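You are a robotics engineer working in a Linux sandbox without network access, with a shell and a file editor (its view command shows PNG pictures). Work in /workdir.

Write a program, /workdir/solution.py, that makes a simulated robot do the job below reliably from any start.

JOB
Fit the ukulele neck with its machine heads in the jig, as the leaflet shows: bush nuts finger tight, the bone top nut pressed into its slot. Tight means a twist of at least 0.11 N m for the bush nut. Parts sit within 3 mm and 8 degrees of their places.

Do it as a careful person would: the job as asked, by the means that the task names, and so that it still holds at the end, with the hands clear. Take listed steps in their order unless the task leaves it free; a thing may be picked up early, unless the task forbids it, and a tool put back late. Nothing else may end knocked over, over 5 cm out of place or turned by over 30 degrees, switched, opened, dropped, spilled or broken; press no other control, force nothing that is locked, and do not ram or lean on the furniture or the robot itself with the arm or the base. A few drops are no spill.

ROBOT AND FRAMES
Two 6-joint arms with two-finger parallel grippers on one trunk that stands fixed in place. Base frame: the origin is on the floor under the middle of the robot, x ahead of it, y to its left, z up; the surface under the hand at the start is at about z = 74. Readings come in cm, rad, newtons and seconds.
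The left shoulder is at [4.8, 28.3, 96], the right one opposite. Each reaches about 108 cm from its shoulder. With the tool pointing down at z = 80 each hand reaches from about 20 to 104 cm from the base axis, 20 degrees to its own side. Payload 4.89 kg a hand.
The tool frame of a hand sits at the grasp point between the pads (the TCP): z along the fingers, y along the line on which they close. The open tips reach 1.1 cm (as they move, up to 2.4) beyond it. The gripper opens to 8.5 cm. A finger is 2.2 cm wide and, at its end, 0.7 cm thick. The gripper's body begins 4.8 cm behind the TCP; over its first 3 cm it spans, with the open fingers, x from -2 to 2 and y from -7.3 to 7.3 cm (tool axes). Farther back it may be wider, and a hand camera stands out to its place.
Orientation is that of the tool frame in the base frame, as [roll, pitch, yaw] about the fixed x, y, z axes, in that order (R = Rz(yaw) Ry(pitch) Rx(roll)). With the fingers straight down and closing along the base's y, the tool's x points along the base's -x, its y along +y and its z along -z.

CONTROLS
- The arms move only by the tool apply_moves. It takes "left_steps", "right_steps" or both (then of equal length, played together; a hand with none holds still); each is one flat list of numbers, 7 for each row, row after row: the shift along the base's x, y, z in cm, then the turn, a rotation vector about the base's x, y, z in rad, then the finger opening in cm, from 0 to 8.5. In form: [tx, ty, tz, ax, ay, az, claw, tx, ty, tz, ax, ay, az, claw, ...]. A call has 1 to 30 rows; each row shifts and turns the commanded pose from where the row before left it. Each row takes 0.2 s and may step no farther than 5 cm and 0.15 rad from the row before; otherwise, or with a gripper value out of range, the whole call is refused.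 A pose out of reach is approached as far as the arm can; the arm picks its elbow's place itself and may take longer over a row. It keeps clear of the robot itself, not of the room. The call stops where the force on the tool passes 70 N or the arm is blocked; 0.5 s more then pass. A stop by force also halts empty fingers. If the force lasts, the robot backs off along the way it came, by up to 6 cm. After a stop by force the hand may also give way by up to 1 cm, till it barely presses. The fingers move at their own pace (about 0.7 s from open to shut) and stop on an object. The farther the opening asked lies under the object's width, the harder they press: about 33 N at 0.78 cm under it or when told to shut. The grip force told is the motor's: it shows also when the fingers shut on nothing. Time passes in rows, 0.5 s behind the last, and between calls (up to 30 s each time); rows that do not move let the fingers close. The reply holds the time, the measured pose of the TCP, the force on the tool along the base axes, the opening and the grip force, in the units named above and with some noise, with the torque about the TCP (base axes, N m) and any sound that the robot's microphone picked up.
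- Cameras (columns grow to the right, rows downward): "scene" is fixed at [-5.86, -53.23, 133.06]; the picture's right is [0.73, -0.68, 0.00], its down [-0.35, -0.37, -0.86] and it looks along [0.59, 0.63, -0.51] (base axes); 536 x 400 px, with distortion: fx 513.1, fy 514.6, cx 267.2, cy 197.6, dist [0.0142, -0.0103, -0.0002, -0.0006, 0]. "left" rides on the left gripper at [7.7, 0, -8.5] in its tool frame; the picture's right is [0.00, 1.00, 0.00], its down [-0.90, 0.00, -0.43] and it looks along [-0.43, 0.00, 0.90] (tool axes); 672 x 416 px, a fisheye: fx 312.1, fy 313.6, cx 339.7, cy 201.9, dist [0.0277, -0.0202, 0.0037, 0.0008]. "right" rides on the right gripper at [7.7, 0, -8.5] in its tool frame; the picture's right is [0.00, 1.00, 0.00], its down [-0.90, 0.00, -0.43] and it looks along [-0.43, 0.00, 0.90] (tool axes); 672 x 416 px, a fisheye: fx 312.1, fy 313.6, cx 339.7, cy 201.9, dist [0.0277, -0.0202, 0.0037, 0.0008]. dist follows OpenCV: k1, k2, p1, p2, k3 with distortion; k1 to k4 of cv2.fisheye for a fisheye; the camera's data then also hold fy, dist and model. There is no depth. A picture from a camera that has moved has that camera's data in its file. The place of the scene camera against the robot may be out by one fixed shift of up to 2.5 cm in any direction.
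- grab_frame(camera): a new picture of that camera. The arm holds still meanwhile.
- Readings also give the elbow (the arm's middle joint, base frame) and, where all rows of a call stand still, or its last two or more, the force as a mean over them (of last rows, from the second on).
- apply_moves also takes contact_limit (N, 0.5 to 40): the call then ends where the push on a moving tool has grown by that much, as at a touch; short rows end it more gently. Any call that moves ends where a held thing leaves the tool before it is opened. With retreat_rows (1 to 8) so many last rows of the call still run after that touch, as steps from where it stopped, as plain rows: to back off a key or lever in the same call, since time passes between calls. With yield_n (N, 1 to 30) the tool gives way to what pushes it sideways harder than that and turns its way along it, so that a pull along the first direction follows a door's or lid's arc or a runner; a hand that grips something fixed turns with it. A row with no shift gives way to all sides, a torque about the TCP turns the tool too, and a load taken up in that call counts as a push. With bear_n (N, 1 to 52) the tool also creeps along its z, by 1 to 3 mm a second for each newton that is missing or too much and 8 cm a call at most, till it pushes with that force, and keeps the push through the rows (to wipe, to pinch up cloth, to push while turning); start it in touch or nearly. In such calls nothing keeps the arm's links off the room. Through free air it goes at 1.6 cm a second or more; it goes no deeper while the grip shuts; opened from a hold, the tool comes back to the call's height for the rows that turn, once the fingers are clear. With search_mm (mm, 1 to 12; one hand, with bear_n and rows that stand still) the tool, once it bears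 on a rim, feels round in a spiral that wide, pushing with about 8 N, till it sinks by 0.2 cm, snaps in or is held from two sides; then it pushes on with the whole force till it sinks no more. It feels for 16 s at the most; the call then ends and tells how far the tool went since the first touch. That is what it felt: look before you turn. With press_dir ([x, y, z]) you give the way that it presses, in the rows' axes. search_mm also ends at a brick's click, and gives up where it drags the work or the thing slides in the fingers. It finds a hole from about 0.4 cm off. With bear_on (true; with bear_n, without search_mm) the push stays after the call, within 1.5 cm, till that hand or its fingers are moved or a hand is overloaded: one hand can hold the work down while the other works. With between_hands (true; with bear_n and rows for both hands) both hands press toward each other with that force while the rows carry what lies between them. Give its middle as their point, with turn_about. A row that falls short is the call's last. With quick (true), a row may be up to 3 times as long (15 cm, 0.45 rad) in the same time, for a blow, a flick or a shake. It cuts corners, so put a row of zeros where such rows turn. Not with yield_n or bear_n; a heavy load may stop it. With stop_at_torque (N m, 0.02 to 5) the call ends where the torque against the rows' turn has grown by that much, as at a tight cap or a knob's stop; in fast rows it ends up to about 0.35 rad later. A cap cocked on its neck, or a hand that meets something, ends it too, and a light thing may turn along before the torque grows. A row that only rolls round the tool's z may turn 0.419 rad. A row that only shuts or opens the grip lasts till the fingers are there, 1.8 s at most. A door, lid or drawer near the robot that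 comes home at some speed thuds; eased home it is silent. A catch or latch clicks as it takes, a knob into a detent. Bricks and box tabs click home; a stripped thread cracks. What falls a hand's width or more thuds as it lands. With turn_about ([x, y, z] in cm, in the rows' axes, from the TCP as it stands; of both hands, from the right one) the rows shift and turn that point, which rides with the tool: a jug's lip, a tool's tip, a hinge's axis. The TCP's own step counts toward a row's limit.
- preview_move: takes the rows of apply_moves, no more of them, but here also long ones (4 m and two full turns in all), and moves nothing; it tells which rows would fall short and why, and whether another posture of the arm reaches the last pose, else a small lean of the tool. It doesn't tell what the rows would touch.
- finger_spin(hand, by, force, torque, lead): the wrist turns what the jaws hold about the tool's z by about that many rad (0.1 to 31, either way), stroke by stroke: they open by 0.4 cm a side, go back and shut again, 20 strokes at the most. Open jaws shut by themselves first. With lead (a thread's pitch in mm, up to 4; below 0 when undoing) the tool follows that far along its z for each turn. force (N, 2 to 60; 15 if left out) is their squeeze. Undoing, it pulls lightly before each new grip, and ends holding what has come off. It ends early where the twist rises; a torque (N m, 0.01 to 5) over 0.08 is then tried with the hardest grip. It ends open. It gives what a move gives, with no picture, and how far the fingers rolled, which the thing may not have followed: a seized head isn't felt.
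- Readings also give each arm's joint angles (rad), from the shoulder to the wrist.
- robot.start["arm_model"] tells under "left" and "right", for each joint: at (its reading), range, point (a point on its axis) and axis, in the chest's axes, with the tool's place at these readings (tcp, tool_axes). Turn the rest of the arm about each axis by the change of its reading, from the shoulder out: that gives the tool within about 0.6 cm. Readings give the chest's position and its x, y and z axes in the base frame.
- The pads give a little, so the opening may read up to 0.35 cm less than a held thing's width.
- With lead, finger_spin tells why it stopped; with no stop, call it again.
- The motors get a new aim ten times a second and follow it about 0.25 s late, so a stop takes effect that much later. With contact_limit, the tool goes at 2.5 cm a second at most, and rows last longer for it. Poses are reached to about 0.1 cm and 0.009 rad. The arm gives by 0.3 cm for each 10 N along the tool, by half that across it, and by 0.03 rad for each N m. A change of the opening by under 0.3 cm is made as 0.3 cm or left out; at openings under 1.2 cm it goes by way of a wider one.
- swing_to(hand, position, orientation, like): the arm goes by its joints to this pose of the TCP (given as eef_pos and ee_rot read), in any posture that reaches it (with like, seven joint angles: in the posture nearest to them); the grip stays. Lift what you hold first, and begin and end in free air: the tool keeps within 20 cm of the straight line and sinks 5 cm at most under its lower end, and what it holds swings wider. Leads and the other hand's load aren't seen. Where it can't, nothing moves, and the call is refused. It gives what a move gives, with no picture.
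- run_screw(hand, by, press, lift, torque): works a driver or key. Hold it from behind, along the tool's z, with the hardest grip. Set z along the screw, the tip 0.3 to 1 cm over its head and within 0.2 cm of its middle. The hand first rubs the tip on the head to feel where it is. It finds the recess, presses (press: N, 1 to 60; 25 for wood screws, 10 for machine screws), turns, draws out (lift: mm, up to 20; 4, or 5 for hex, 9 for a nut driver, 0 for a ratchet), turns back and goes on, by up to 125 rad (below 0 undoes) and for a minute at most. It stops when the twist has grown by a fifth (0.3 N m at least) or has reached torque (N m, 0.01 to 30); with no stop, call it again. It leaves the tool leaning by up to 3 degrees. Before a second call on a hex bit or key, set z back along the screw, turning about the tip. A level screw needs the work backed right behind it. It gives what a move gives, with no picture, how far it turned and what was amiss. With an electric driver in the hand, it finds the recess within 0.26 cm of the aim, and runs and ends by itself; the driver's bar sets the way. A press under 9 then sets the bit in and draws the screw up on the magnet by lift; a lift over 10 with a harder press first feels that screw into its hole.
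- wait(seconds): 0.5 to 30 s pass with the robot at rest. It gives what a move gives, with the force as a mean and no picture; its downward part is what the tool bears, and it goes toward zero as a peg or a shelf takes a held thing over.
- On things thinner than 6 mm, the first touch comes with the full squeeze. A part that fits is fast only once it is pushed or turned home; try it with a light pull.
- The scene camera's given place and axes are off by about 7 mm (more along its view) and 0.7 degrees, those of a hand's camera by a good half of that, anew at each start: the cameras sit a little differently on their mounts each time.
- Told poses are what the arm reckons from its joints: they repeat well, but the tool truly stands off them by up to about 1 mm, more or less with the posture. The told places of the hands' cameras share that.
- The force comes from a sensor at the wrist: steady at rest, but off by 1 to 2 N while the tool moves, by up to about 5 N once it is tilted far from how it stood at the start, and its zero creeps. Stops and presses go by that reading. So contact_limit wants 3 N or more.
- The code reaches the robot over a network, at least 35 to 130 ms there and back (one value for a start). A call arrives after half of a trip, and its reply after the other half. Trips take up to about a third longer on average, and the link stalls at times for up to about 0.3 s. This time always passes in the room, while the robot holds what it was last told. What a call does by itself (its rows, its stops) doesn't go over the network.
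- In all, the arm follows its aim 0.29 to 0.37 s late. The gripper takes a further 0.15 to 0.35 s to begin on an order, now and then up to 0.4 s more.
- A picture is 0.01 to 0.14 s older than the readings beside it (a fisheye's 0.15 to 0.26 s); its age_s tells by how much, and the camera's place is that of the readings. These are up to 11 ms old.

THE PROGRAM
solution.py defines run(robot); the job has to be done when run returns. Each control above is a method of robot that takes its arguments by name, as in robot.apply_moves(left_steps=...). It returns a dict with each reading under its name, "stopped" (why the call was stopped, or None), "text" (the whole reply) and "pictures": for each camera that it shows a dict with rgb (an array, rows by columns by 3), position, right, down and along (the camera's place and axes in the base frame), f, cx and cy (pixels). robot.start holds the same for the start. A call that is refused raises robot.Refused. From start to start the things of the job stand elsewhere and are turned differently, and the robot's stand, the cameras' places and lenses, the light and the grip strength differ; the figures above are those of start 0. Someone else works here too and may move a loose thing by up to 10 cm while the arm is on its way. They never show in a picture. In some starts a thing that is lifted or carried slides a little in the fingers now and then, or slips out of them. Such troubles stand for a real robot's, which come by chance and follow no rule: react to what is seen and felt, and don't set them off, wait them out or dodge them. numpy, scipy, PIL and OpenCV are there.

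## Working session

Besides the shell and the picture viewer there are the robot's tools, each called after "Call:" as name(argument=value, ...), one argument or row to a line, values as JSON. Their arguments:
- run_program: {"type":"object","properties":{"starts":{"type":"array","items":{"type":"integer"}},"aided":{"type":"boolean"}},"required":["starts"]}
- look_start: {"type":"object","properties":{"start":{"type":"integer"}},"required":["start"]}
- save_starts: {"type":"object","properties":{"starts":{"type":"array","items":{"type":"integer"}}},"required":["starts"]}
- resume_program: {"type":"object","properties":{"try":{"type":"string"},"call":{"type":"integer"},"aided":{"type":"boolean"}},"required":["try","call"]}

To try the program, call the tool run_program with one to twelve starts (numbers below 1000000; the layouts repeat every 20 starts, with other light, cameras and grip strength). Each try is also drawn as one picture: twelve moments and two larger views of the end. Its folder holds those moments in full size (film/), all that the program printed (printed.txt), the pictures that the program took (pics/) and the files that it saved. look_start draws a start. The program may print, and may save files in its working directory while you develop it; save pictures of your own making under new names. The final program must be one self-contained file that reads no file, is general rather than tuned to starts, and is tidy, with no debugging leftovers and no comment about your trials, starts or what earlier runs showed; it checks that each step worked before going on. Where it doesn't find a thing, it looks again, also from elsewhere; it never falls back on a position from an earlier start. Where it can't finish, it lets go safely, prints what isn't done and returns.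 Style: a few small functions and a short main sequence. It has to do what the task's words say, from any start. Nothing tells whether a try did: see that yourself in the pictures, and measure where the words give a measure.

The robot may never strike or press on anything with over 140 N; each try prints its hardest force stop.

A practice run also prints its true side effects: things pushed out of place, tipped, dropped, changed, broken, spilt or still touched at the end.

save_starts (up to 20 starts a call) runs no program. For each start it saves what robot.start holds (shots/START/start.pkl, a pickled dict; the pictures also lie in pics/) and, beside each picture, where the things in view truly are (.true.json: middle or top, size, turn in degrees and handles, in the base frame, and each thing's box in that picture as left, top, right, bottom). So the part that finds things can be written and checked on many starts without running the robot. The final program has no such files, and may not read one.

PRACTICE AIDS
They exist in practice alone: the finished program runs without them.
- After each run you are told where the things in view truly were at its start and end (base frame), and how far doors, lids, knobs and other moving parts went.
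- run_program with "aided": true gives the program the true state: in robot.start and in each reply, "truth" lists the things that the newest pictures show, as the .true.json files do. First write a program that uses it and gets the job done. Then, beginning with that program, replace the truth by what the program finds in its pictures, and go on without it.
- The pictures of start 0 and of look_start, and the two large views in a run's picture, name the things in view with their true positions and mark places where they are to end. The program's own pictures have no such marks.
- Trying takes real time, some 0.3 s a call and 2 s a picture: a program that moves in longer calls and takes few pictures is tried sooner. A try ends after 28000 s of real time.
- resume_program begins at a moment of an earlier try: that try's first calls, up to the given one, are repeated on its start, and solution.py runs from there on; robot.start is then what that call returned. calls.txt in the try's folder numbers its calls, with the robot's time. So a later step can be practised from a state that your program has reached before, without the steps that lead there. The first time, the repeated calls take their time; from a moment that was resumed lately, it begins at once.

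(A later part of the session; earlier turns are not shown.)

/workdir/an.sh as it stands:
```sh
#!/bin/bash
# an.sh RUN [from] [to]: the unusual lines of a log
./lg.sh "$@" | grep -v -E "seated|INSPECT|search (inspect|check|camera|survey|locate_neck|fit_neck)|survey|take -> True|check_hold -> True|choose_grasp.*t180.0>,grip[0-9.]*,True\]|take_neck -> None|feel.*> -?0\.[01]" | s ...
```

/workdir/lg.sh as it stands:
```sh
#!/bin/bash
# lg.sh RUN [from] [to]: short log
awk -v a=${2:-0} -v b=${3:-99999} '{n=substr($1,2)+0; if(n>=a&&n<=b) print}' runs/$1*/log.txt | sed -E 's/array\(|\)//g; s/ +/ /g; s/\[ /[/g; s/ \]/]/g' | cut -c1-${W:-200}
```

```bash
cd /workdir && cat src/p4_hand.py src/p5_find.py src/p6_parts.py
```

```text
# ---------------------------------------------------------------- the hands

OPEN = 8.5
TABLE = 74.0
HOVER = 84.0
REACH = 85.5
WRIST = 2.85
ROLL = 0.41
STILL = np.zeros(6)


class Setback(Exception):
    """Something went wrong that a fresh look and another try may mend."""


def pointing(yaw, pitch=0):
    """The tool's axes with the fingers down and, at yaw 0, the camera on the robot's side; pitch raises the camera."""
    return turn(yaw * Z) @ turn((PI + pitch) * Y)


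class Hand:
    def __init__(self, robot, side):
        self.robot, self.side, self.claw, self.sounds = robot, side, OPEN, ""
        self.base = at_height(robot.start["arm_model"][side]["point"][0], 0)
        self.note(robot.start)
        self.first = robot.start["pictures"][side]
        axes = Rotation.from_matrix(np.transpose([self.first[axis] for axis in ("right", "down", "along")]))
        self.mount = self.pose.inverse * Pose(self.first["position"], axes.as_matrix())
        self.balance = self.held = self.kind = None

    def note(self, reply):
        self.reply, self.parked = reply, False
        self.sounds += "".join(line for line in reply["text"].splitlines() if line.startswith("heard"))
        self.pose = Pose(reply[f"{self.side}_eef_pos"], Rotation.from_euler("xyz", reply[f"{self.side}_ee_rot"]).as_matrix())
        self.width = reply[f"{self.side}_grip_width"]

    @property
    def holds(self):
        return self.width > self.claw + 0.17

    def distance(self, point):
        return norm((point - self.base)[..., :2])

    def heading(self, point):
        return bearing(point - self.base)

    def wrist(self, pose):
        """The last joint's turn from its middle at a tool pose."""
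        return wrap(bearing(pose.R[:, 1]) - PI / 2 - self.heading(pose.p))

    def handiest(self, poses):
        return min(poses, key=lambda pose: abs(self.wrist(pose)))

    def rows(self, rows, **options):
        for i in range(0, len(rows), 30):
            steps = [float(v) for row in rows[i:i + 30] for v in (*row, self.claw)]
            self.note(self.robot.apply_moves(**{f"{self.side}_steps": steps}, **options))
            if self.reply["stopped"]:
                if not options or "left the tool" in self.reply["stopped"]:
                    raise Setback(self.reply["stopped"])
                return

    def go(self, target, step=4.5, swing=0.145, rest=0, roll=False, **options):
        """Moves straight to the target, turning the way round that the wrist allows."""
        first, last = (self.heading(pose.p) + self.wrist(pose) for pose in (self.pose, target))
        start = turn(-first * Z) @ self.pose.R
        lean = turn_of(turn(-last * Z) @ target.R @ start.T)
        rolls = int((self.wrist(target) - self.wrist(self.pose)) / ROLL) * (roll and self.pose.tilt > PI - 0.02)
        first += rolls * ROLL
        count = int(max(norm(target.p - self.pose.p) / step, (abs(last - first) + norm(lean)) / swing)) + 1
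        axes = [turn((first + (last - first) * k) * Z) @ turn(lean * k) @ start for k in np.linspace(0, 1, count + 1)]
        rows = [np.r_[(target.p - self.pose.p) / count, turn_of(b @ a.T)] for a, b in zip(axes, axes[1:])]
        self.rows([np.r_[0, 0, 0, np.sign(rolls) * ROLL * Z]] * abs(rolls) + rows + [STILL] * rest, **options)

    def settle(self, target, within=0.04):
        """Moves to the target and corrects until the tool stands over it closely."""
        self.go(target, 1, rest=2)
        for _ in range(8):
            askew = norm(turn_of(target.R @ self.pose.R.T)) > 0.011
            if norm((target.p - self.pose.p)[:2]) < within and not askew:
                break
            self.go(Pose(self.pose.p + 0.7 * (target.p - self.pose.p), target.R if askew else self.pose.R), rest=1)

    def rise(self, height):
        if self.pose.p[2] < height - 0.5:
            self.go(Pose(at_height(self.pose.p, height), self.pose.R), 1.5)

    def travel(self, target):
        """Goes up to the target's height, if it is below that, and then across."""
        self.rise(target.p[2])
        self.go(target, rest=2, roll=True)

    def feel(self, shift, step=0.15, limit=3):
        """Moves gently by the shift and tells how much of it a touch has cut off."""
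        target = self.pose + shift
        for _ in range(2):
            self.go(target, step, contact_limit=limit)
            short = (target.p - self.pose.p) @ unit(shift)
            if short < norm(shift) - 0.1:
                break
        return short

    def grip(self, claw):
        self.claw = claw
        self.rows([STILL] * 2)

    def spin(self, angle, torque):
        """Turns a nut with a thread of 1 mm; true if that ended at the torque."""
        self.note(self.robot.finger_spin(hand=self.side, by=angle, force=15, torque=torque, lead=float(np.sign(angle))))
        return "torque" in (self.reply["stopped"] or "")

    def let_go(self, gap=1.2):
        self.held = None
        self.grip(min(self.width + gap, OPEN))
        self.draw_back()

    def draw_back(self):
        """Leaves along the fingers, goes up and opens wide with the next move."""
        self.go(self.pose + -3.5 * self.pose.up, 0.7)
        self.rise(HOVER)
        self.claw = OPEN

    def park(self):
        if not self.parked:
            self.travel(Pose((45, 1.2 * self.base[1], 98), pointing(0)))
        self.parked = True

    def picture(self):
        return self.robot.grab_frame(camera=self.side)["pictures"][self.side]

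    def look_from(self, poses):
        """Views from these tool poses; the first ones also serve to calibrate the camera."""
        pictures, tools = [], []
        for pose in poses:
            self.travel(pose)
            pictures.append(self.picture())
            tools.append(self.pose)
        if self.balance is None:
            self.mount, self.balance = camera_mount(pictures + [self.first], self.mount), table_tint(pictures)
        return [View(picture, tool * self.mount, tool, self.width, self.balance) for picture, tool in zip(pictures, tools)]

    def hover(self, point, height=HOVER):
        """Three views from all round a point."""
        turns = np.sign(self.wrist(self.pose) + 1e-9) * np.array([2.1, 0, -2.1])
        return self.look_from([Pose(at_height(point, height), pointing(self.heading(point) + yaw)) for yaw in turns])

    def look_inside(self):
        """A view in the tool's frame."""
        return View(self.picture(), self.mount, Pose(), self.width)


# ---------------------------------------------------------------- finding things

CELL = 0.25
CELLS = np.stack(np.meshgrid(np.arange(22, 92, CELL), np.arange(-62, 58, CELL), 0, indexing="ij"), -1)[:, :, 0]


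def chart(views, z):
    """The table from above: for each cell, the mean cues at height z in the four nearest views."""
    points = CELLS.reshape(-1, 3) + z * Z
    distances = np.array([norm(points - view.camera.p) for view in views])
    cues = np.full((*distances.shape, 4), np.nan, np.float32)
    for layer, near, view in zip(cues, distances < 42, views):
        layer[near] = view.cues_at(points[near])
    order = np.argsort(distances + 100 * np.isnan(cues[..., 0]), 0)[:4]
    cues = np.ma.masked_invalid(np.take_along_axis(cues, order[..., None], 0)).mean(0)
    return np.float32(cues.filled((9, 9, 1, 0))).reshape(*CELLS.shape[:2], 4)


def find_pattern(views, z, patches):
    """Where patches (outline, tint) lie best on the chart, as a pose; later ones cover earlier ones."""
    colours, trials = chart(views, z)[::2, ::2, :2], []
    maps = [np.float32(likeness(colours, tint, spread=0.13)) for _, tint in patches]
    half = int(max(norm(np.array(corners)).max() for corners, _ in patches) / (2 * CELL)) + 1
    for yaw in span(PI, PI / 60):
        stencil = np.zeros((2 * half + 1,) * 2, np.uint8)
        for k, (corners, _) in enumerate(patches, 1):
            cv2.fillPoly(stencil, [np.int32(np.rint(corners @ turn(yaw * Z)[1::-1, :2].T / (2 * CELL)) + half)], k)
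        score = sum(cv2.filter2D(m, -1, np.float32(stencil == k) / (stencil == k).sum(), borderType=cv2.BORDER_CONSTANT)
                    for k, m in enumerate(maps, 1))
        trials.append((score.max() / len(maps), Pose(CELLS[::2, ::2].reshape(-1, 3)[score.argmax()] + z * Z, turn(yaw * Z))))
    return max(trials, key=lambda trial: trial[0])[1]


def nearest(views, point, count=4):
    return sorted((view for view in views if view.sees(point[None])[0]), key=lambda view: norm(view.camera.p - point))[:count]


def find_jig(views):
    return find_pattern(views, TABLE + 1.5, [(box(8, 5.3), WOODS[2]), (box(4.9, 3.9), GREY), (box(1.5, 2.5, 33.5), GREEN)])


def find_neck(views):
    return find_pattern(views, TABLE + 3, [(HEADSTOCK, RED), (box(9, 1.6, 16), DARK)])


def blobs(views, heights):
    """Points, clearest first, where something small lies."""
    levels = []
    for z in heights:
        cues = chart(views, z)
        small = cv2.morphologyEx(cues[..., 2], cv2.MORPH_TOPHAT, cv2.getStructuringElement(cv2.MORPH_ELLIPSE, (13, 13)))
        levels.append(cv2.GaussianBlur(small, (0, 0), 0.5 / CELL) + 0.4 * cues[..., 3])
    level = np.max(levels, 0)
    peaks = (level == ndimage.maximum_filter(level, 7)) & (level > 0.25)
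    points = CELLS[peaks] + np.take(heights, np.argmax(levels, 0)[peaks])[:, None] * Z
    return points[np.argsort(-level[peaks])]
# ---------------------------------------------------------------- the small parts

def spins(count, alike=1):
    return [turn(angle / alike * Z) for angle in circle(count)]


def leanings(step, most):
    """Rotations that lean the z axis all ways, up to an angle."""
    return [turn(angle * at_height(axis, 0)) for angle in np.arange(step, most + 1e-6, step)
            for axis in ring(1, round(2 * PI * np.sin(angle) / step))]


def products(*turns):
    return [np.linalg.multi_dot(factors) for factors in product(*turns)]


@dataclass
class Grip:
    pose: Pose              # the held point and the tool's axes, in the part's frame
    width: float
    depth: float            # how far the fingertips should pass that point
    shallowest: float       # and how far they must
    cost: float = 0
    fits: bool = True       # whether the part can be fitted in this grip
    aside: float = 0        # how far from that point the middle of the pads should lie
    play: float = 0.8       # and how much that may vary
    shut: float = 0         # the opening to ask for
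    grounded: bool = False  # whether the fingertips must bear on the ground


@dataclass(eq=False)
class Kind:
    name: str
    model: np.ndarray
    least: float            # the match that counts as seen
    tint: tuple             # its tints, and how far it may stray from them
    upright: list           # the rotations in which it is sought first
    fallen: list            # and all the others
    grips: list
    seats: list             # its places on the jig or the neck
    slack: float            # how far above these it may come to rest
    turns: int = 1          # how many turns about its axis leave it alike
    two_sided: bool = False
    steady: float = 0.35    # the tilt from which it falls back upright
    radius: float = 1.2     # how far from a blob its origin may lie


HEADS = Kind("machine head", HEAD, least=0.38, tint=(STEEL, 0.2), upright=spins(60),
             fallen=products(spins(36), leanings(0.3, 0.3) + [turn(a * axis) for a in (1.57, 1.85) for axis in (X, -X, -Y)]),
             grips=[Grip(Pose(2.5 * Z, pointing(PI + a)), 0.95, 1.2, 0.15, 0.1 * a * a, abs(a) < 1.6) for a in wrap(circle(24))],
             seats=[Pose(p, turn(np.sign(p[1]) * PI / 2 * Z)) for p in GRID], slack=0.22)
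WASHERS = Kind("washer", WASHER, least=0.45, tint=(STEEL, 0.12), upright=spins(1), fallen=leanings(PI / 14, PI / 2),
               grips=[Grip(Pose(R=pointing(a)), 1.8, 0.28, 0.22, 0.5 * np.sin(a) ** 2, play=0.4, shut=1.2) for a in circle(24)]
               + [Grip(Pose(R=pointing(a, 0.6)), 1.8, 0.1, -0.3, 0.6, aside=1.17, play=0, shut=1.45, grounded=True) for a in circle(24)],
               seats=[Pose(p + 0.1 * Z) for p in GRID], slack=0.38, turns=12, two_sided=True, steady=1.0)
NUTS = Kind("bush nut", NUT, least=0.4, tint=(BRASS, 0.07), upright=spins(6, 6),
            fallen=products(leanings(PI / 10, PI / 2), spins(3, 6)),
            grips=[Grip(Pose(R=pointing(a)), 1.65, 0.3, -0.15, 0.3 * abs(np.sin(3 * a))) for a in circle(36)],
            seats=[Pose(p + 0.64 * Z) for p in GRID], slack=0.85, turns=12, two_sided=True, steady=0.7)
BONES = Kind("bone nut", BONE, least=0.52, tint=(IVORY, 0.08), upright=spins(30, 2),
             fallen=products(spins(24, 2), [turn(a * X) for a in span(0.4, 0.2)], [np.eye(3), turn(PI / 2 * Y)]),
             grips=[Grip(Pose(R=turn(roll * Y) @ pointing(a + yaw)), *rest) for a in circle(2) for roll, yaw, *rest in (
                 (0, PI / 2, 0.58, -0.15, -0.33), (0, 0, 3.55, 0.4, -0.05, 0, False),
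                 (PI / 2, PI / 2, 1.1, 0.2, -0.05, 1, False), (-PI / 2, PI / 2, 1.1, 0.2, -0.05, 1, False))],
             seats=[Pose((6.27, 0, 0.85))], slack=0.26, turns=2, radius=2)
FLIP = Pose(R=turn(PI * Y))


def wrong_colour(kind, pose, views):
    """How far the colour inside a part's outline is from what it should be."""
    inside = pose(0.76 * kind.model[norm(kind.model[:, :3]) > 0.75, :3])
    cues = np.ma.median(np.ma.masked_invalid(np.vstack([view.cues_at(inside) for view in views])), 0).filled(9)
    too_dark = kind is BONES and np.median([view.lightness(inside) / view.image[..., 0].mean() for view in views]) < 0.95
    return max(0, norm(cues[:2] - kind.tint[0]).min() - kind.tint[1]) + 0.2 * too_dark


def notches(bone, views):
    """The evidence that the bone's string notches, which show as dark lines or nicks, lie in the top of this pose."""
    if bone.up[2] < -0.5:
        return 0
    across = (-0.15, 0, 0.15) if bone.up[2] > 0.5 else (0.29 * np.sign(bone.R[2, 0]),)
    marks = np.array([(x, y, 0.5) for x in across for y in (-1.35, -0.45, 0.45, 1.35)])
    lights = np.array([[view.lightness(bone(marks + y * Y)).mean() for y in span(0.3, 0.05)] for view in views])
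    return np.max(1 - lights[:, 4:-4].min(1) / lights[:, [0, 1, -2, -1]].mean(1)) - 0.03


def locate(kind, views, place, turns, radius):
    """The best match of such a part about a place, and its pose."""
    around = shifts(radius, 0.15, span(0.9, 0.3))
    quality, pose = search(kind.model, views, [Pose(place, R) for R in turns], around[around[:, 2] + place[2] > TABLE - 0.3])
    if kind is not HEADS and pose.up[2] < 0:
        pose = pose * FLIP
    if pose.tilt < 0.3:
        level = fit(kind.model, Pose(pose.p, righted(pose.R)), views, LEVEL)
        if pose.tilt < 0.1 or match(kind.model, level, views) > quality - 0.1:
            pose = level
    if kind is BONES:
        pose = max(pose, pose * FLIP, key=lambda way: notches(way, views))
    return quality - 1.5 * wrong_colour(kind, pose, views), pose


def sightings(kind, views, leads):
    """Places where such a part may lie, and whether it shows clearly: first upright ones, then the likeliest others."""
    clear, trials, told = kind.least + 0.12, [], []
    for turns, least in ((kind.upright, clear), (kind.fallen, kind.least - 0.05)):
        trials += [locate(kind, nearest(views, lead), lead, turns, kind.radius) for lead in leads]
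        for quality, pose in sorted(trials, key=lambda trial: -trial[0]):
            if quality > least and len(told) < 12 and all(norm(pose.p - other) > 1 for other in told):
                told.append(pose.p)
                yield pose.p, quality > clear


def seated(kind, views, seat):
    """The part's pose if one sits in this seat."""
    turns = kind.upright if kind.turns > 2 else spins(1)
    quality, pose = search(kind.model, views, [seat * Pose(R=R) for R in turns], shifts(0.3, 0.1, span(0.9, 0.15)), LEVEL)
    off = seat.inverse * pose
    if (quality - wrong_colour(kind, pose, views) > kind.least and norm(off.p[:2]) < 0.3 and -0.3 < off.p[2] < kind.slack
            and (kind.turns > 2 or abs(off.yaw) < 0.14)):
        return pose


# ---------------------------------------------------------------- choosing a grasp

PITCHES = (-0.3, 1.22)
RIDGE = TABLE + 1.7
SURFACES = (([BARE], 0), (WOODS, TABLE + 0.95), ([RED], TABLE + 3.5), ([DARK], TABLE + 4.7))


def on_ridge(washer):
    return abs(washer.p[2] - RIDGE) < 0.22 and washer.tilt < 0.2


def shell(width):
    """Points on the outside of fingers, knuckles, body and camera, in the tool's frame."""
    tip, half = tip_length(width), width / 2
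    profile = [(0, 0), (0.4, 0), (0.8, 0), *product((0, 0.7, 1.4), (0.8, 1.5, 2.2))]
    points = ([(x, half + y, tip - z) for x in span(1.5, 0.5) for y, z in profile]
              + [(x, half + y, tip - z) for x in (-2, 0, 2) for y in (2, 4.5) for z in (3.7, 6)]
              + [(x, y, z) for x in (-3.8, 6, 10) for y in (1, 3) for z in (-7.5, -11)])
    return np.vstack([points, np.multiply(points, (1, -1, 1))])


def clash(bench, tools, widths, views):
    """For each tool pose, how much of the hand would lie in something.

    A point is free where some view shows a known surface behind it and below it, unless that is one of
    the washers' ridges. Above the things on the table all is free, but for the leaflet behind the jig."""
    points = np.vstack([tool(shell(width)) for tool, width in zip(tools, widths)])
    free = 1.0 * (points[:, 2] > TABLE + 7.8)
    for view in views:
        low = free < 0.8
        colours = view.cues_at(points[low])[:, :2]
        for known, top in SURFACES:
            free[low] = np.maximum(free[low], likeness(colours, *known) * (points[low, 2] > top))
    for ridge in bench.ridges:
        free *= (abs((points - ridge) @ bench.jig.R) > (0.6, 1.55, 9)).any(1) | (points[:, 2] > RIDGE)
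    leaflet = bench.jig.inverse(points)[:, 1] > 6.5 + 0.5 * (points[:, 2] - TABLE)
    return ((1 - free) ** 4 + leaflet).reshape(len(tools), -1).sum(1)


def release_pitch(held):
    """The tool's pitch that brings a held part nearest to upright, and the tilt that is left."""
    wanted = np.arctan2(held.up[0], -held.up[2]) if abs(held.up[1]) < 0.7 else 0
    pitch = np.clip(wanted, *PITCHES)
    return pitch, between(pointing(0, pitch) @ held.up, Z)


def grasps(kind, part):
    """All the ways to take a part, as (cost, tool pose, grip, whether it can be fitted so)."""
    points = part(kind.model[:, :3])
    floor = points[:, 2].min() + 0.08 - 0.6 * (kind is WASHERS and on_ridge(part))
    for way, grip in product([part, part * FLIP][:1 + kind.two_sided], kind.grips):
        aligned = way * grip.pose
        lean, roll = np.arctan2(aligned.R[2, 0], -aligned.R[2, 2]), abs(aligned.R[2, 1])
        pitches = [lean] * int(-0.4 < lean < 0.8) + [-0.45, -0.25, -0.12, 0] * int(min(abs(lean), way.tilt) > 0.2)
        for pitch, offset in product(pitches if roll < 0.5 else [], span(grip.play, 0.2)):
            R = aligned.R @ turn((pitch - lean) * Y)
            middle = aligned.p + (grip.aside + offset) * R[:, 0]
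            corner = 1.1 * abs(R[2, 0]) + (grip.width / 2 + 1) * roll
            depth = min(grip.depth, (middle[2] - corner - floor) / -R[2, 2])
            if depth > grip.shallowest and way.tilt < (1.8 if kind.two_sided else 4):
                tool = Pose(middle + (depth - tip_length(grip.width)) * R[:, 2], R)
                release, tilt = release_pitch(tool.inverse * way)
                down = -pointing(0, release)[2]
                inside = tool.inverse(points) - tip_length(grip.width) * Z
                fall = 1.1 * abs(down[0]) - (inside @ down).max()
                x, y, z = inside.T
                in_the_way = np.any((abs(y) > grip.width / 2 + 0.15) & (abs(x) < 1.3 + 0.9 * (z < -3.5)) & (z < 0.2))
                fits = grip.fits and pitch == lean and abs(offset) < 0.5
                cost = (grip.cost + 0.6 * offset ** 2 + 4 * roll ** 2 + 3 * max(0, grip.shallowest + 0.2 - depth)
                        + 2 * min(tilt / kind.steady, 1.3) ** 2 + max(0, fall) + 2 * in_the_way)
                yield cost, tool, tool.inverse * way, grip, fits
```

```bash
cd /workdir && cat src/p7_job.py src/p8_neck.py
```

```text
# ---------------------------------------------------------------- the bench

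class Bench:
    """The hands and what they have seen. The left one assembles; the right one brings what is far."""

    def __init__(self, robot):
        self.left, self.right = Hand(robot, "left"), Hand(robot, "right")
        self.jig = self.neck = self.views = self.sightings = self.inspection = self.inspected = self.neck_rest = None
        self.stale, self.surveys, self.blocked, self.refuted, self.ridges, self.turned_home = True, 0, [], [], [], set()
        self.nudges, self.presses, self.snapped = 0, 0, False

    def use(self, hand):
        (self.left if hand is self.right else self.right).park()
        return hand

    def survey(self):
        """Looks over the whole table, each time from other places."""
        shift, yaw = ((0, 0), (4, 0.9), (-4, -0.9))[self.surveys % 3]
        self.surveys += 1
        views = []
        for hand, ys in ((self.right, (-34, -18, -2)), (self.left, (42, 24, 6))):
            places = [(48, y) for y in ys] + [(68, y) for y in ys[::-1]]
            views += self.use(hand).look_from([Pose((x, y + shift, 94), pointing(yaw, 0.2)) for x, y in places])
        if self.jig is None:
            guess = find_jig(views)
            quality, jig = search(JIG, nearest(views, guess.p), [guess * Pose(R=turn(a * Z)) for a in span(0.06, 0.03)],
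                                  shifts(0.7, 0.1, span(0.3, 0.3)), LEVEL)
            if quality < 0.45:
                raise Setback("the jig isn't found")
            self.jig = jig
        leads = blobs(views, TABLE + np.array([0.4, 1, 1.6] + [4.1, 4.9] * (self.neck is not None)))
        leads = [lead for lead in leads[(self.jig.inverse(leads)[:, :2] < (46, 12)).all(1)][:60] if nearest(views, lead)]
        self.sightings = {kind: sightings(kind, views, leads) for kind in (HEADS, WASHERS, NUTS, BONES)}
        self.views, self.stale = views, False

    def inspect(self):
        """Views of the jig, from which it or the neck on it is measured anew."""
        if self.inspected is not self.left.reply:
            views = self.use(self.left).hover(self.jig(2 * X), HOVER + 1)
            if self.inspection is None:
                self.jig = search(JIG, views, [self.jig], shifts(0.3, 0.1), LEVEL)[1]
            seat = self.jig * NECK_SEAT
            quality, neck = search(NECK, views, [seat * Pose(R=turn(a * Z)) for a in span(0.04, 0.02)],
                                   shifts(0.3, 0.1, np.arange(-0.3, 2.5, 0.15)), LEVEL)
            self.neck = neck if quality > 0.33 and norm(neck.p - seat.p) < 0.35 else None
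            self.inspection, self.inspected = views, self.left.reply
        return self.inspection

    def seats(self, kind):
        if kind is not HEADS and self.neck is None:
            raise Setback("the neck isn't seen in its place")
        return [(self.jig if kind is HEADS else self.neck) * seat for seat in kind.seats]

    def find(self, kind, filled):
        """The hand for the next loose part of a kind, its pose, and close views of it."""
        taken = [seat.p for seat in filled]
        for place, clear in self.sightings[kind]:
            if all(norm(place - other) > 1 for other in taken + self.refuted):
                hand = self.use(self.left if self.left.distance(place) < REACH else self.right)
                views = hand.hover(place - max(0, self.jig.inverse(place)[1] - 3) * self.jig.R[:, 1], max(HOVER, place[2] + 7))
                quality, pose = locate(kind, views, place, kind.upright + kind.fallen, kind.radius + 0.6)
                if quality > kind.least and all(norm(pose.p - other) > 1 for other in taken):
                    self.refuted = []
                    return hand, pose, views
                self.refuted.append(place)
                if clear:
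                    raise Setback(f"a {kind.name} isn't where it was last seen")
        self.refuted = []
        raise Setback(f"no loose {kind.name} is found")

    def expect(self, kind, place):
        """Notes where a part was let go, to be looked for there first."""
        self.sightings[kind] = chain([(place, True)], self.sightings[kind])

    def free_spot(self, hand, pitch):
        """A tool pose on bare table, in reach of both hands, that leaves room for the hand."""
        bare = cv2.GaussianBlur(np.float32(likeness(chart(self.views, TABLE)[..., :2], BARE)), (0, 0), 1) > 0.4
        room = (CELL * ndimage.distance_transform_edt(np.pad(bare, 1))[1:-1, 1:-1])[::6, ::6].ravel()
        spots = CELLS[::6, ::6].reshape(-1, 3) + TABLE * Z
        cost = 0.04 * norm(spots - self.jig.p) - np.minimum(room, 5.5) + 9 * (self.jig.inverse(spots)[:, 1] > 0)
        cost += np.maximum(0, np.maximum(self.left.distance(spots), hand.distance(spots)) - 76)
        best = np.argsort(cost)[:120]
        sideways = PI / 2 * np.sign(-hand.base[1]) * (pitch > 0.5)
        tools = [Pose(spot, pointing(hand.heading(spot) + sideways, pitch)) for spot in spots[best]]
        clashes = clash(self, [tool + 2.4 * Z for tool in tools], [3] * len(tools), self.views)
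        return tools[np.argmin(cost[best] + 0.2 * clashes)]


# ---------------------------------------------------------------- handling

def fitting_pose(bench, kind, held, seat):
    """The handiest tool pose that puts a held part in its seat, and its cost."""
    tools = [seat * Pose(R=R) * held.inverse for R in spins(kind.turns)]
    costs = [0.02 * abs(bench.left.wrist(tool)) + 9 * (abs(bench.left.wrist(tool)) > WRIST)
             + 0.1 * max(0, (bench.jig.inverse * tool)([7.7 * X, -25 * Z])[:, 1].max() - 6) for tool in tools]
    return tools[np.argmin(costs)], min(costs)


def choose_grasp(bench, hand, kind, part, seat, views):
    """The cheapest grasp that is clear of everything else and hasn't failed before."""
    options = []
    for cost, tool, held, grip, fits in grasps(kind, part):
        if abs(hand.wrist(tool)) < WRIST:
            fitting = fitting_pose(bench, kind, held, seat)[1] if fits and hand is bench.left else 9
            cost += sum(2 * np.exp(-(norm(tool(2.4 * Z) - bad(2.4 * Z)) / 0.6) ** 2 - (norm(np.cross(tool.R[:, 1], bad.R[:, 1])) / 0.4) ** 2)
                        for bad in bench.blocked)
            options.append((cost + min(fitting, 1.5), tool, held, grip, fitting < 1.5))
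    options = sorted(options, key=lambda option: option[0])[:400]
    if not options:
        raise Setback(f"the {kind.name} lies so that it can't be taken")
    clashes = clash(bench, [option[1] for option in options], [option[3].width + 1.2 for option in options],
                    views + nearest(bench.views, part.p))
    return options[np.argmin([option[0] + 0.5 * more for option, more in zip(options, clashes)])][1:]


def take(bench, hand, tool, grip, spare, gap=1.2):
    """Feels down to a grasp, or to `spare` short of it, and shuts the fingers; true if they hold the part."""
    hand.claw, start = grip.width + gap, tool + -2.5 * tool.up
    hand.travel(Pose(at_height(start.p, max(HOVER, start.p[2] + 2)), tool.R))
    if hand.feel(start.p - hand.pose.p, 0.5) < 0.4:
        hand.settle(start, 0.07)
        if hand.feel(2.5 * tool.up, 0.25) < spare:
            if grip.grounded:
                hand.feel(-0.6 * Z)
                hand.go(hand.pose + -0.2 * Z)
            hand.grip(grip.shut)
            if hand.holds and abs(hand.width - grip.width) < 0.3:
                return True
            hand.grip(hand.width + gap)
    bench.blocked.append(tool)
    hand.draw_back()
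    return False


def carry(hand, tool):
    """Takes what is held to a tool pose and makes sure that it is still there."""
    hand.travel(tool)
    if not hand.holds:
        raise Setback("the part has slipped out")


def check_hold(hand, kind):
    """Measures the part in the fingers; false if it has slid."""
    views, held = [hand.look_inside()], hand.held
    spin, still = 0.3 * (kind is HEADS) + 0.001, 0.002
    quality, seen = search(kind.model, views, [held * Pose(R=turn(a * Z)) for a in span(spin, 0.05)], shifts(0, 1),
                           (0.1, still, still, still, still, spin))
    slides = np.array([(x, 0, z) for x in span(1.4, 0.07) for z in span(1.2, 0.3)])
    other, slid = search(kind.model, views, [Pose(held.p, turn(a * Y) @ held.R) for a in span(0.5, 0.1)], slides,
                         (0.2, still, 0.2, still, 0.1, spin))
    firm = quality > max(0.25, 0.7 * other) and abs(seen.p[0] - held.p[0]) < 0.2
    hand.held = seen if firm else slid
    return firm


def insert(hand, tool, slack):
    """Lowers the held part into its seat, trying a little aside where it catches."""
    hand.go(tool + 3.2 * Z, 1)
    hand.settle(tool + 2.6 * Z, 0.07)
    if hand.feel(-1.5 * Z, 0.25) > 0.3:
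        return False
    for aside in [(0, 0)] + ring(0.08, 4) + ring(0.15, 6):
        hand.settle(tool + at_height(aside, 1.1))
        if hand.feel((tool.p[2] - 0.15 - hand.pose.p[2]) * Z, 0.1) < slack + 0.15:
            return True
        hand.go(hand.pose + 0.5 * Z)
    return False


def set_down(bench, hand, kind):
    """Puts the held part on a free spot, as upright as the hand can, to be taken afresh."""
    tool = bench.free_spot(hand, release_pitch(hand.held)[0])
    tool = Pose(tool.p - tool.R @ hand.held.p, tool.R)
    lowest = min(tool(shell(hand.width))[:, 2].min(), (tool * hand.held)(kind.model[:, :3])[:, 2].min())
    tool += (TABLE - lowest) * Z
    carry(hand, Pose(at_height(tool.p, HOVER + 1.5), tool.R))
    hand.go(tool + 2.5 * Z, 1.5, rest=1)
    hand.feel(-4 * Z, 0.2)
    bench.expect(kind, at_height(hand.pose(hand.held.p), TABLE + 0.4))
    hand.let_go(1.6)


def bring(bench, kind, seat, filled):
    """Takes a loose part and puts it in the seat, or else on a free spot."""
    hand, part, views = bench.find(kind, filled)
    if kind is WASHERS and on_ridge(part):
        bench.ridges.append(part.p)
    tool, held, grip, fits = choose_grasp(bench, hand, kind, part, seat, views)
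    depth = tip_length(grip.width) - held(grip.pose.p)[2]
    if not take(bench, hand, tool, grip, max(0.15, depth - grip.shallowest)):
        return bench.expect(kind, part.p)
    hand.kind, hand.held = kind, held + (tool.p - hand.pose.p) @ tool.R * (1, 0, 1)
    if fits:
        tool = fitting_pose(bench, kind, hand.held, seat)[0]
        carry(hand, Pose(at_height(tool.p, HOVER + 1.5 * (kind is HEADS)), tool.R))
        if check_hold(hand, kind) and insert(hand, fitting_pose(bench, kind, hand.held, seat)[0], kind.slack):
            bench.expect(kind, seat.p + 0.5 * Z)
            return hand.let_go()
        hand.rise(HOVER + 1.5)
    set_down(bench, hand, kind)


def fill(bench, kind):
    """Brings a part to the next empty seat; true once none is empty."""
    views = bench.inspect()
    filled, empty = [], []
    for seat in bench.seats(kind):
        (filled if seated(kind, views, seat) else empty).append(seat)
    if empty:
        bring(bench, kind, empty[0], filled)
    return not empty


# ---------------------------------------------------------------- the neck

NECK_SEAT = Pose(2.48 * Z)
NECK_GRIPS = [Grip(Pose((14.5, 0, tip_length(4) - 0.35), pointing(yaw)), 3.95, 0, 0) for yaw in (PI, 0)]


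def locate_neck(views, guess):
    turns = products([turn(a * Z) @ guess.R for a in span(0.06, 0.03)], [turn(a * Y) for a in span(0.09, 0.03)],
                     [turn(a * X) for a in span(0.24, 0.24)])
    quality, neck = search(NECK, views, [Pose(guess.p, R) for R in turns], shifts(1.2, 0.15, span(1.5, 0.3)))
    if quality < 0.4:
        raise Setback("the neck isn't found")
    return neck


def take_neck(bench, guess):
    """Grips the neck at its centre of weight."""
    hand = bench.use(bench.right)
    neck = locate_neck(hand.hover(guess(6 * X), HOVER + 3), guess)
    grip = min(NECK_GRIPS, key=lambda grip: abs(hand.wrist(neck * grip.pose)) > WRIST)
    if not take(bench, hand, neck * grip.pose, grip, 0.6, gap=2.5):
        raise Setback("the grip on the neck missed")
    hand.kind, hand.held = None, hand.pose.inverse * neck
    hand.held.p[1] = -hand.held.R[1] @ at_height(grip.pose.p, 0)
    bench.neck_rest = bench.neck_rest or neck


def carry_neck(bench, goal):
    """Brings the neck level and high above a pose, turning it in front of the jig."""
    hand, height = bench.right, bench.jig.p[2] + 6.4
    neck = hand.pose * hand.held
    way = [Pose(at_height(neck.p, height), neck.R), Pose(at_height(neck.p, height), turn(neck.yaw * Z))]
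    if abs(wrap(neck.yaw - goal.yaw)) > 0.4:
        way += [Pose(at_height(bench.jig((14.5, -18, 0)), height), turn(yaw * Z)) * Pose(-14.5 * X) for yaw in (neck.yaw, goal.yaw)]
    for pose in way + [Pose(at_height(goal.p, height), turn(goal.yaw * Z))]:
        hand.go(pose * hand.held.inverse, 1.5, 0.07)
        if not hand.holds:
            raise Setback("the neck has slipped out")


def look_beside(bench):
    """Two views of the pockets from the side away from the heel."""
    return bench.left.look_from([bench.jig * Pose((-2, 0, 11.8), pointing(yaw)) for yaw in (-0.8, 0.8)])


def lower_neck(bench, goal):
    """Brings the holes over the posts under the left hand's eye and lowers the neck, circling where it catches."""
    hand = bench.right
    for _ in range(4):
        neck = locate_neck(look_beside(bench), hand.pose * hand.held)
        hand.held = hand.pose.inverse * neck
        off = goal.inverse * neck
        hand.settle((goal + 3.4 * Z) * hand.held.inverse)
        if norm(off.p[:2]) < 0.15 and norm(turn_of(off.R)) < 0.02:
            break
    floor = (goal * hand.held.inverse).p[2]
    hand.feel((floor - 0.3 - hand.pose.p[2]) * Z, 0.15)
    for radius in (0.08, 0.13, 0.18, 0.24):
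        if hand.pose.p[2] > floor + 0.2:
            path = [(0, 0), *ring(radius, 8), (radius, 0)] + [(0, 0)] * 6
            hand.rows([np.r_[step, 0, 0, 0, 0] for step in np.diff(path, axis=0)], bear_n=6)
    return hand.pose.p[2] < floor + 0.6


def put_neck_back(bench):
    hand = bench.right
    hand.rise(HOVER)
    bench.left.park()
    carry_neck(bench, bench.neck_rest)
    hand.feel((TABLE + 1.2 - (hand.pose * hand.held).p[2]) * Z, 0.25)
    hand.let_go(2.2)


def fit_neck(bench):
    """Puts the neck on the posts; true once it is seen there."""
    bench.inspect()
    if bench.neck is not None:
        return True
    guess = find_neck(bench.views)
    guess = locate_neck(nearest(bench.views, guess(5 * X), 5), guess)
    if norm((guess.p - bench.jig.p)[:2]) < 9:
        take_neck(bench, guess)
        put_neck_back(bench)
        raise Setback("the neck lay askew on the jig")
    if fill(bench, HEADS):
        views = look_beside(bench)
        jig = search(JIG, views, [bench.jig], shifts(0.2, 0.1), LEVEL)[1]
        posts = [fit(HEAD, jig * seat, views, (1, 1, 0.001, 0.001, 0.001, 0.5)).p for seat in HEADS.seats]
        take_neck(bench, guess)
        goal = Pose(np.mean(posts, 0), jig.R) * NECK_SEAT
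        carry_neck(bench, goal)
        if not lower_neck(bench, goal):
            put_neck_back(bench)
            raise Setback("the neck caught on the posts")
        bench.right.let_go(2.2)
        bench.left.rise(HOVER + 10)
        bench.stale = True
    return False


# ---------------------------------------------------------------- tightening and pressing

TWIST = 0.17
PRESS = 28


def spin_nut(hand, seat, yaw, angle):
    """Turns the nut on a seat, which stands at a yaw, up to three times by the angle; true if it came home."""
    def grasp():
        return hand.handiest(Pose(seat.p + (tip_length(1.6) - 0.08) * Z, pointing(yaw + a)) for a in circle(6))
    hand.claw = 2.7
    hand.travel(Pose(at_height(seat.p, HOVER), grasp().R))
    hand.settle(grasp() + 2.6 * Z, 0.07)
    if hand.feel(-2.6 * Z, 0.3) > 0.4:
        raise Setback("the fingers met something beside a nut")
    for _ in range(3 if angle > 0 else 1):
        hand.settle(grasp())
        home, yaw = hand.spin(angle, TWIST if angle > 0 else 1), hand.pose.yaw
        if home:
            break
    hand.let_go(0.3)
    return home


def straighten(bench):
    """Where the neck has swung off the jig's middle line, shuts the fingers round it there; true if it lay straight."""
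    if abs(bench.jig.inverse(bench.neck(NECK_GRIPS[0].pose.p))[1]) < 0.14 + 0.02 * bench.nudges:
        return True
    bench.nudges += 1
    tool = bench.left.handiest(bench.jig * NECK_SEAT * grip.pose for grip in NECK_GRIPS)
    if take(bench, bench.left, tool, NECK_GRIPS[0], 0.6, gap=2.5):
        bench.left.let_go(2.2)
    return False


def tighten(bench):
    """Turns the next loose nut on; true once all have reached the torque and sit on their washers."""
    if not (fill(bench, NUTS) and straighten(bench)):
        return False
    for k, seat in enumerate(bench.seats(NUTS)):
        nut = seated(NUTS, bench.inspect(), seat)
        if k not in bench.turned_home:
            if spin_nut(bench.left, seat, nut.yaw, 18):
                bench.turned_home.add(k)
            return False
        if (nut.p - seat.p)[2] > 0.25:
            bench.turned_home.remove(k)
            spin_nut(bench.left, seat, nut.yaw, -5)
            return False
    return True


def press(hand, bone, force):
    """Presses on the bone nut with the shut fingers; true if it snaps home and stays there."""
    tool = hand.handiest(Pose(bone.p + (0.55 + tip_length(0)) * Z, pointing(bone.yaw + a)) for a in circle(2))
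    hand.claw, hand.sounds = 0, ""
    hand.travel(Pose(at_height(tool.p, HOVER + 1), tool.R))
    hand.settle(tool + 0.8 * Z, 0.07)
    if hand.feel(-1.3 * Z) < 0.9:
        hand.rows([STILL] * 15, bear_n=force)
    hand.draw_back()
    return hand.sounds.rfind("snap") > hand.sounds.rfind("pop")


def fit_bone(bench):
    """Sets the bone nut into its slot and presses it; true once it has snapped in or stands right down."""
    if not fill(bench, BONES):
        bench.presses, bench.snapped = 0, False
        return False
    seat, = bench.seats(BONES)
    bone = seated(BONES, bench.inspect(), seat)
    if bench.snapped or bench.presses > 2 and (bone.p - seat.p)[2] < 0.07:
        return True
    bench.snapped = press(bench.left, bone, min(PRESS + 5 * bench.presses, 40))
    bench.presses += 1
    return False


# ---------------------------------------------------------------- the job

def recover(bench):
    """Puts down whatever is still held and raises the hands."""
    for hand in (bench.left, bench.right):
        if hand.held is not None and hand.holds:
            hand.rise(HOVER + 1.5)
            if hand.kind is None:
                put_neck_back(bench)
            else:
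                set_down(bench, hand, hand.kind)
        hand.held = None
        hand.rise(HOVER + 2)
        hand.claw = OPEN


def persist(bench, step, tries):
    """Repeats a step until it finds its work done, looking over the table anew after each setback."""
    for _ in range(tries):
        try:
            if bench.stale:
                recover(bench)
                bench.survey()
            if step(bench):
                return True
        except (Setback, bench.left.robot.Refused) as setback:
            print(f"Trying again: {setback}")
            bench.stale = True
    return False


STEPS = (("machine heads into the jig", partial(fill, kind=HEADS), 36), ("neck onto the posts", fit_neck, 14),
         ("washers onto the posts", partial(fill, kind=WASHERS), 40), ("bush nuts onto the posts", partial(fill, kind=NUTS), 40),
         ("bush nuts tight", tighten, 32), ("bone nut into its slot", fit_bone, 24))


def run(robot):
    bench = Bench(robot)
    for k, (name, step, tries) in enumerate(STEPS):
        if not persist(bench, step, tries):
            print("Not done:", "; ".join(name for name, *_ in STEPS[k:]))
            break
        print("Done:", name)
    recover(bench)
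    bench.left.park()
    bench.right.park()
```

```bash
cd /workdir && cat src/x5.py; ls runs/048_start189; ./an.sh 048_start189 | tail -70
```

```text
# ---- dev logging
import pickle, time, os, traceback
np.set_printoptions(suppress=True,precision=2,linewidth=250)
Pose.__repr__=lambda s:f"<{s.p.round(2)} y{np.degrees(s.yaw):.1f} t{np.degrees(s.tilt):.1f}>"
Kind.__repr__=lambda s:s.name
Grip.__repr__=lambda s:f"grip{s.width}"
Hand.__repr__=lambda s:s.side
Bench.__repr__=lambda s:''
View.__repr__=lambda s:f"#{s.index}"
DEV=dict(calls=0,time=0,truth=[],views=[],pics=0,t0=time.time())
import builtins
_print=builtins.print
def log(*a):
    with open('log.txt','a') as f: _print(f"[{DEV['calls']} {DEV['time']:.0f}s]",*a,file=f)
def short(x):
    if isinstance(x,(float,np.floating)): return f"{x:.2f}"
    if isinstance(x,(list,tuple)): return '['+','.join(map(short,x))+']' if len(x)<8 else f'[{len(x)}]'
    return repr(x) if not isinstance(x,np.bool_) else str(x)
def traced(f,when=lambda *a,**k:True,args=True):
    def g(*a,**k):
        try: r=f(*a,**k)
        except Exception as e:
            log(f.__name__,*(map(short,a) if args else ()),'RAISED',repr(e)[:200]);raise
        if when(*a,**k): log(f.__name__,*(map(short,a) if args else ()),'->',short(r))
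        return r
    return g
def tr(name): return ' '.join(f"{t['centre']}y{t['yaw']:.0f}t{t['tilt']:.0f}" for t in DEV['truth'] if name in t['name'] and 'stand' not in t['name'])
_view=View.__init__
def _init(self,picture,camera,tool=None,width=None,balance=0):
    _view(self,picture,camera,tool,width,balance);self.index=picture.get('index')
    if tool is not None:
        with open('views.pkl','ab') as f: pickle.dump(dict({k:picture[k] for k in('f','fy','cx','cy','dist','index')},cam=(camera.p,camera.R),tool=(tool.p,tool.R),width=width,balance=balance,truth=[t for t in picture['truth'] if any(n in t['name'] for n in('machine','bush','bone','ukulele'))]),f)
View.__init__=_init
_search=search
def search(model,views,poses,shifts,give=FREE,keep=6):
    r=_search(model,views,poses,shifts,give,keep);who=traceback.extract_stack(limit=2)[0].name
    if who=='seated': DEV.setdefault('seat',[]).append(f"{r[0]:.2f}{(poses[0].inverse*r[1]).p}")
    elif who!='locate': log('   search',who,short(views),short(r))
    return r
_seated=seated
def seated(kind,views,seat):
    r=_seated(kind,views,seat);log('   seated',kind,DEV['seat'].pop(),r is not None);return r
locate=traced(locate,lambda kind,views,place,turns,radius:radius>kind.radius)
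for n in('choose_grasp','take','check_hold','insert','set_down','lower_neck','take_neck','put_neck_back','press'): globals()[n]=traced(globals()[n],args=n in('set_down',))
_grip=Hand.grip
def _g(self,claw):
    _grip(self,claw)
    if 1<claw<1.5: log('   grip',claw,self.width,self.reply[self.side+'_gripper_force'])
Hand.grip=_g
Hand.feel=traced(Hand.feel);Hand.spin=traced(Hand.spin);Bench.free_spot=traced(Bench.free_spot);Bench.survey=traced(Bench.survey)
_settle=Hand.settle
def _s(self,target,within=0.04):
    n=DEV['calls'];DEV['trace']=[];DEV['target']=(self.side,target);_settle(self,target,within);DEV['target']=None
Hand.settle=_s
_rows=Hand.rows
def _r(self,rows,**o):
    _rows(self,rows,**o)
    if 'bear_n' in o: log('   bear',o,self.pose)
    if DEV.get('target'): t=DEV['target'][1];DEV['trace'].append(' '.join('%d'%round(v) for v in np.r_[100*(self.pose.p-t.p)[:2],1000*norm(turn_of(t.R@self.pose.R.T))]))
Hand.rows=_r
_inspect=Bench.inspect
def inspect(self):
    r=_inspect(self);log('INSPECT',self.jig,self.neck and self.jig.inverse*self.neck,'truth neck',tr('ukulele neck'),f"real {time.time()-DEV['t0']:.0f}");return r
Bench.inspect=inspect
def print(*a,**k): _print(*a,**k);log('PRINT',*a)
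def watch(robot):
    def wrap_call(name):
        f=getattr(robot,name)
        def g(**k):
            r=f(**k);DEV['calls']+=1;DEV['time']=r.get('time',DEV['time'])
            if name=='grab_frame':
                DEV['truth']=r.get('truth',[]);r['pictures'][k['camera']].update(index=DEV['calls'],truth=DEV['truth'])
            heard=[l for l in r['text'].split('\n') if l.startswith('heard')] if name!='grab_frame' else []
            if heard or r['stopped'] and 'as much as was asked' not in r['stopped']: log('   !!',name,r['stopped'],heard)
            return r
        setattr(robot,name,g)
    for name in('apply_moves','grab_frame','finger_spin'): wrap_call(name)
_run=run
def run(robot):
    watch(robot)
    try: _run(robot)
    finally: log('END',f"real {time.time()-DEV['t0']:.0f}")
calls.txt
film
film.png
log.txt
pics
printed.txt
solution.py
views.pkl
[603] feel left -1.21 -> 0.33
[603] insert -> True
[618] locate washer -> [0.84,<[58.31 -1.68 75.69] y-0.6 t0.0>]
[623] grip 1.2 1.77 22.6
[631] feel left -1.28 -> 0.31
[631] insert -> True
[646] locate washer -> [0.83,<[58.3 -10.09 75.69] y0.4 t0.0>]
[651] grip 1.2 1.77 23.1
[662] insert -> True
[671] PRINT Done: washers onto the posts
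[677] locate bush nut -> [0.76,<[61.8 1.52 74.52] y37.8 t0.0>]
[698] feel left -1.27 -> 0.79
[698] insert -> True
[712] locate bush nut -> [0.77,<[59.9 18.1 74.54] y5.0 t0.0>]
[725] feel left -1.27 -> 0.73
[725] insert -> True
[740] locate bush nut -> [0.71,<[62.11 -13.48 74.49] y51.3 t0.0>]
[754] feel left -1.23 -> 0.70
[754] insert -> True
[768] locate bush nut -> [0.21,<[33.39 36.34 74.5] y172.4 t83.6>]
[768] PRINT Trying again: a bush nut isn't where it was last seen
[809] locate bush nut -> [0.73,<[52.18 -17.02 74.91] y26.7 t41.0>]
[826] feel left -1.22 -> 0.71
[826] insert -> True
[834] PRINT Done: bush nuts onto the posts
[840] locate bone nut -> [0.68,<[53.11 -13.87 75.33] y82.4 t0.0>]
[847] !! apply_moves stopped in row 9 (left hand: the held thing left the tool; the commanded pose is now the measured one []
[847] PRINT Trying again: stopped in row 9 (left hand: the held thing left the tool; the commanded pose is now the measured one
[888] locate bone nut -> [0.56,<[68.97 15.77 78.08] y-90.1 t106.6>]
[888] choose_grasp -> [<[68.96 15.15 80.29] y-88.2 t154.2>,<[0.4 0. 2.26] y-180.0 t99.2>,grip3.55,False]
[892] feel left -2.25 -> 0.79
[893] take -> False
[906] locate bone nut -> [0.64,<[68.98 15.75 78.05] y-89.1 t98.8>]
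[906] choose_grasp -> [<[69. 14.98 80.27] y-88.7 t165.7>,<[-0.2 0. 2.34] y-180.0 t95.5>,grip3.55,False]
[910] feel left -2.42 -> 0.86
[911] take -> False
[923] locate bone nut -> [0.66,<[68.98 15.76 78.05] y-90.3 t98.5>]
[923] choose_grasp -> [<[68.97 15.55 80.32] y-88.9 t154.2>,<[0.8 0. 2.14] y180.0 t107.2>,grip3.55,False]
[927] feel left -2.25 -> 0.87
[928] take -> False
[941] locate bone nut -> [0.64,<[68.96 15.75 78.07] y-92.5 t98.2>]
[941] choose_grasp -> [<[68.96 14.69 80.22] y-89.0 t173.1>,<[-0.8 0. 2.26] y0.0 t88.7>,grip3.55,False]
[946] free_spot left 1.22 -> <[58. 14.5 74.] y62.1 t110.1>
[950] !! apply_moves stopped in row 5 (left hand: the force on the tool passed its limit at 76 N (the readings are from after the stop; the commanded pose is now the meas
[950] set_down left bone nut RAISED Setback('stopped in row 5 (left hand: the force on the tool passed its limit at 76 N (the readings are from after the stop; the comman
[950] PRINT Trying again: stopped in row 5 (left hand: the force on the tool passed its limit at 76 N (the readings are from after the stop; the commanded pose is now the
[951] free_spot left 1.22 -> <[58. 14.5 74.] y62.1 t110.1>
[955] feel left -4. -> 3.99
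[958] set_down left bone nut -> None
[993] PRINT Trying again: the neck isn't seen in its place
[1028] PRINT Trying again: the neck isn't seen in its place
[1063] PRINT Trying again: the neck isn't seen in its place
[1098] PRINT Trying again: the neck isn't seen in its place
[1133] PRINT Trying again: the neck isn't seen in its place
[1168] PRINT Trying again: the neck isn't seen in its place
[1203] PRINT Trying again: the neck isn't seen in its place
[1238] PRINT Trying again: the neck isn't seen in its place
[1273] PRINT Trying again: the neck isn't seen in its place
[1308] PRINT Trying again: the neck isn't seen in its place
[1343] PRINT Trying again: the neck isn't seen in its place
[1378] PRINT Trying again: the neck isn't seen in its place
[1413] PRINT Trying again: the neck isn't seen in its place
[1448] PRINT Trying again: the neck isn't seen in its place
[1483] PRINT Trying again: the neck isn't seen in its place
[1518] PRINT Trying again: the neck isn't seen in its place
[1553] PRINT Trying again: the neck isn't seen in its place
[1588] PRINT Trying again: the neck isn't seen in its place
[1623] PRINT Trying again: the neck isn't seen in its place
[1623] PRINT Not done: bone nut into its slot
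[1626] END real 6446
```

```bash
cd /workdir && ls runs/048_start195; ./lg.sh 048_start195 | tail -30; tail -5 runs/048_start195/calls.txt | cut -c1-300; cat runs/048_start195/printed.txt | tail -20
```

```text
calls.txt
film
film.png
log.txt
pics
printed.txt
solution.py
views.pkl
[168 309s] search inspect [#164,#166,#168] [0.19,<[74.07 24.75 78.] y-89.1 t0.1>]
[168 309s] INSPECT <[73.99 24.62 75.21] y-89.9 t0.1> None truth neck [49.9, -8.2, 76.8]y97t1 real 527
[168 309s] seated machine head 0.63[0. 0.03 0.04] True
[168 309s] seated machine head 0.63[0.07 0.04 0.06] True
[168 309s] seated machine head 0.21[-0.09 -0.02 -0.63] False
[168 309s] seated machine head 0.22[-0.1 0.08 -0.76] False
[174 316s] locate machine head [#170,#172,#174] [61.61, 26.9 , 73.95] [492] 1.80 -> [0.67,<[61.62 26.79 74.08] y-155.4 t0.0>]
[174 316s] choose_grasp -> [<[61.62 26.79 77.81] y144.6 t180.0>,<[0. -0. 3.73] y-60.0 t180.0>,grip0.95,True]
[176 324s] feel left [0.07, 0.01, -3.69] 0.50 -> 0.07
[178 328s] feel left [0. , -0. , -2.5] 0.25 -> -0.01
[179 330s] take -> True
[182 335s] search check_hold [#182] [0.49,<[0.06 -0. 3.67] y-59.9 t180.0>]
[182 335s] search check_hold [#182] [0.43,<[0.15 -0. 4.51] y-63.5 t163.5>]
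[182 335s] check_hold -> True
[185 340s] feel left [-0. , -0. , -1.5] 0.25 -> 0.01
[187 344s] feel left [-0. , -0. , -1.26] 0.10 -> 0.40
[192 351s] feel left [-0. , -0. , -1.18] 0.10 -> 0.45
[203 364s] feel left [-0. , -0. , -1.25] 0.10 -> 0.85
[213 377s] feel left [-0. , -0. , -1.29] 0.10 -> 0.43
[221 388s] feel left [-0. , -0. , -1.2] 0.10 -> 0.25
[221 388s] insert -> True
[231 400s] search inspect [#227,#229,#231] [0.19,<[74.1 24.63 77.98] y-88.8 t0.1>]
[231 400s] INSPECT <[73.99 24.62 75.21] y-89.9 t0.1> None truth neck [49.9, -8.2, 76.8]y97t1 real 1675
[231 400s] seated machine head 0.61[-0. 0.02 0.07] True
[231 400s] seated machine head 0.63[0.06 0.03 0.09] True
[231 400s] seated machine head 0.61[-0.04 -0.03 0.04] True
[231 400s] seated machine head 0.20[-0.07 0.06 -0.67] False
[237 408s] locate machine head [#233,#235,#237] [66.7 , 49.72, 75.19] [492] 1.80 -> [0.35,<[68.27 48.78 75.42] y-49.7 t91.4>]
[237 408s] PRINT Trying again: a machine head isn't where it was last seen
[266 456s] survey -> None
263 453.7 s apply_moves
264 453.9 s grab_frame
265 456.3 s apply_moves
266 456.6 s grab_frame
267 464.4 s apply_moves
Trying again: stopped in row 9 (left hand): the held thing left the tool; the commanded pose is now the measured one
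Trying again: a machine head isn't where it was last seen
```

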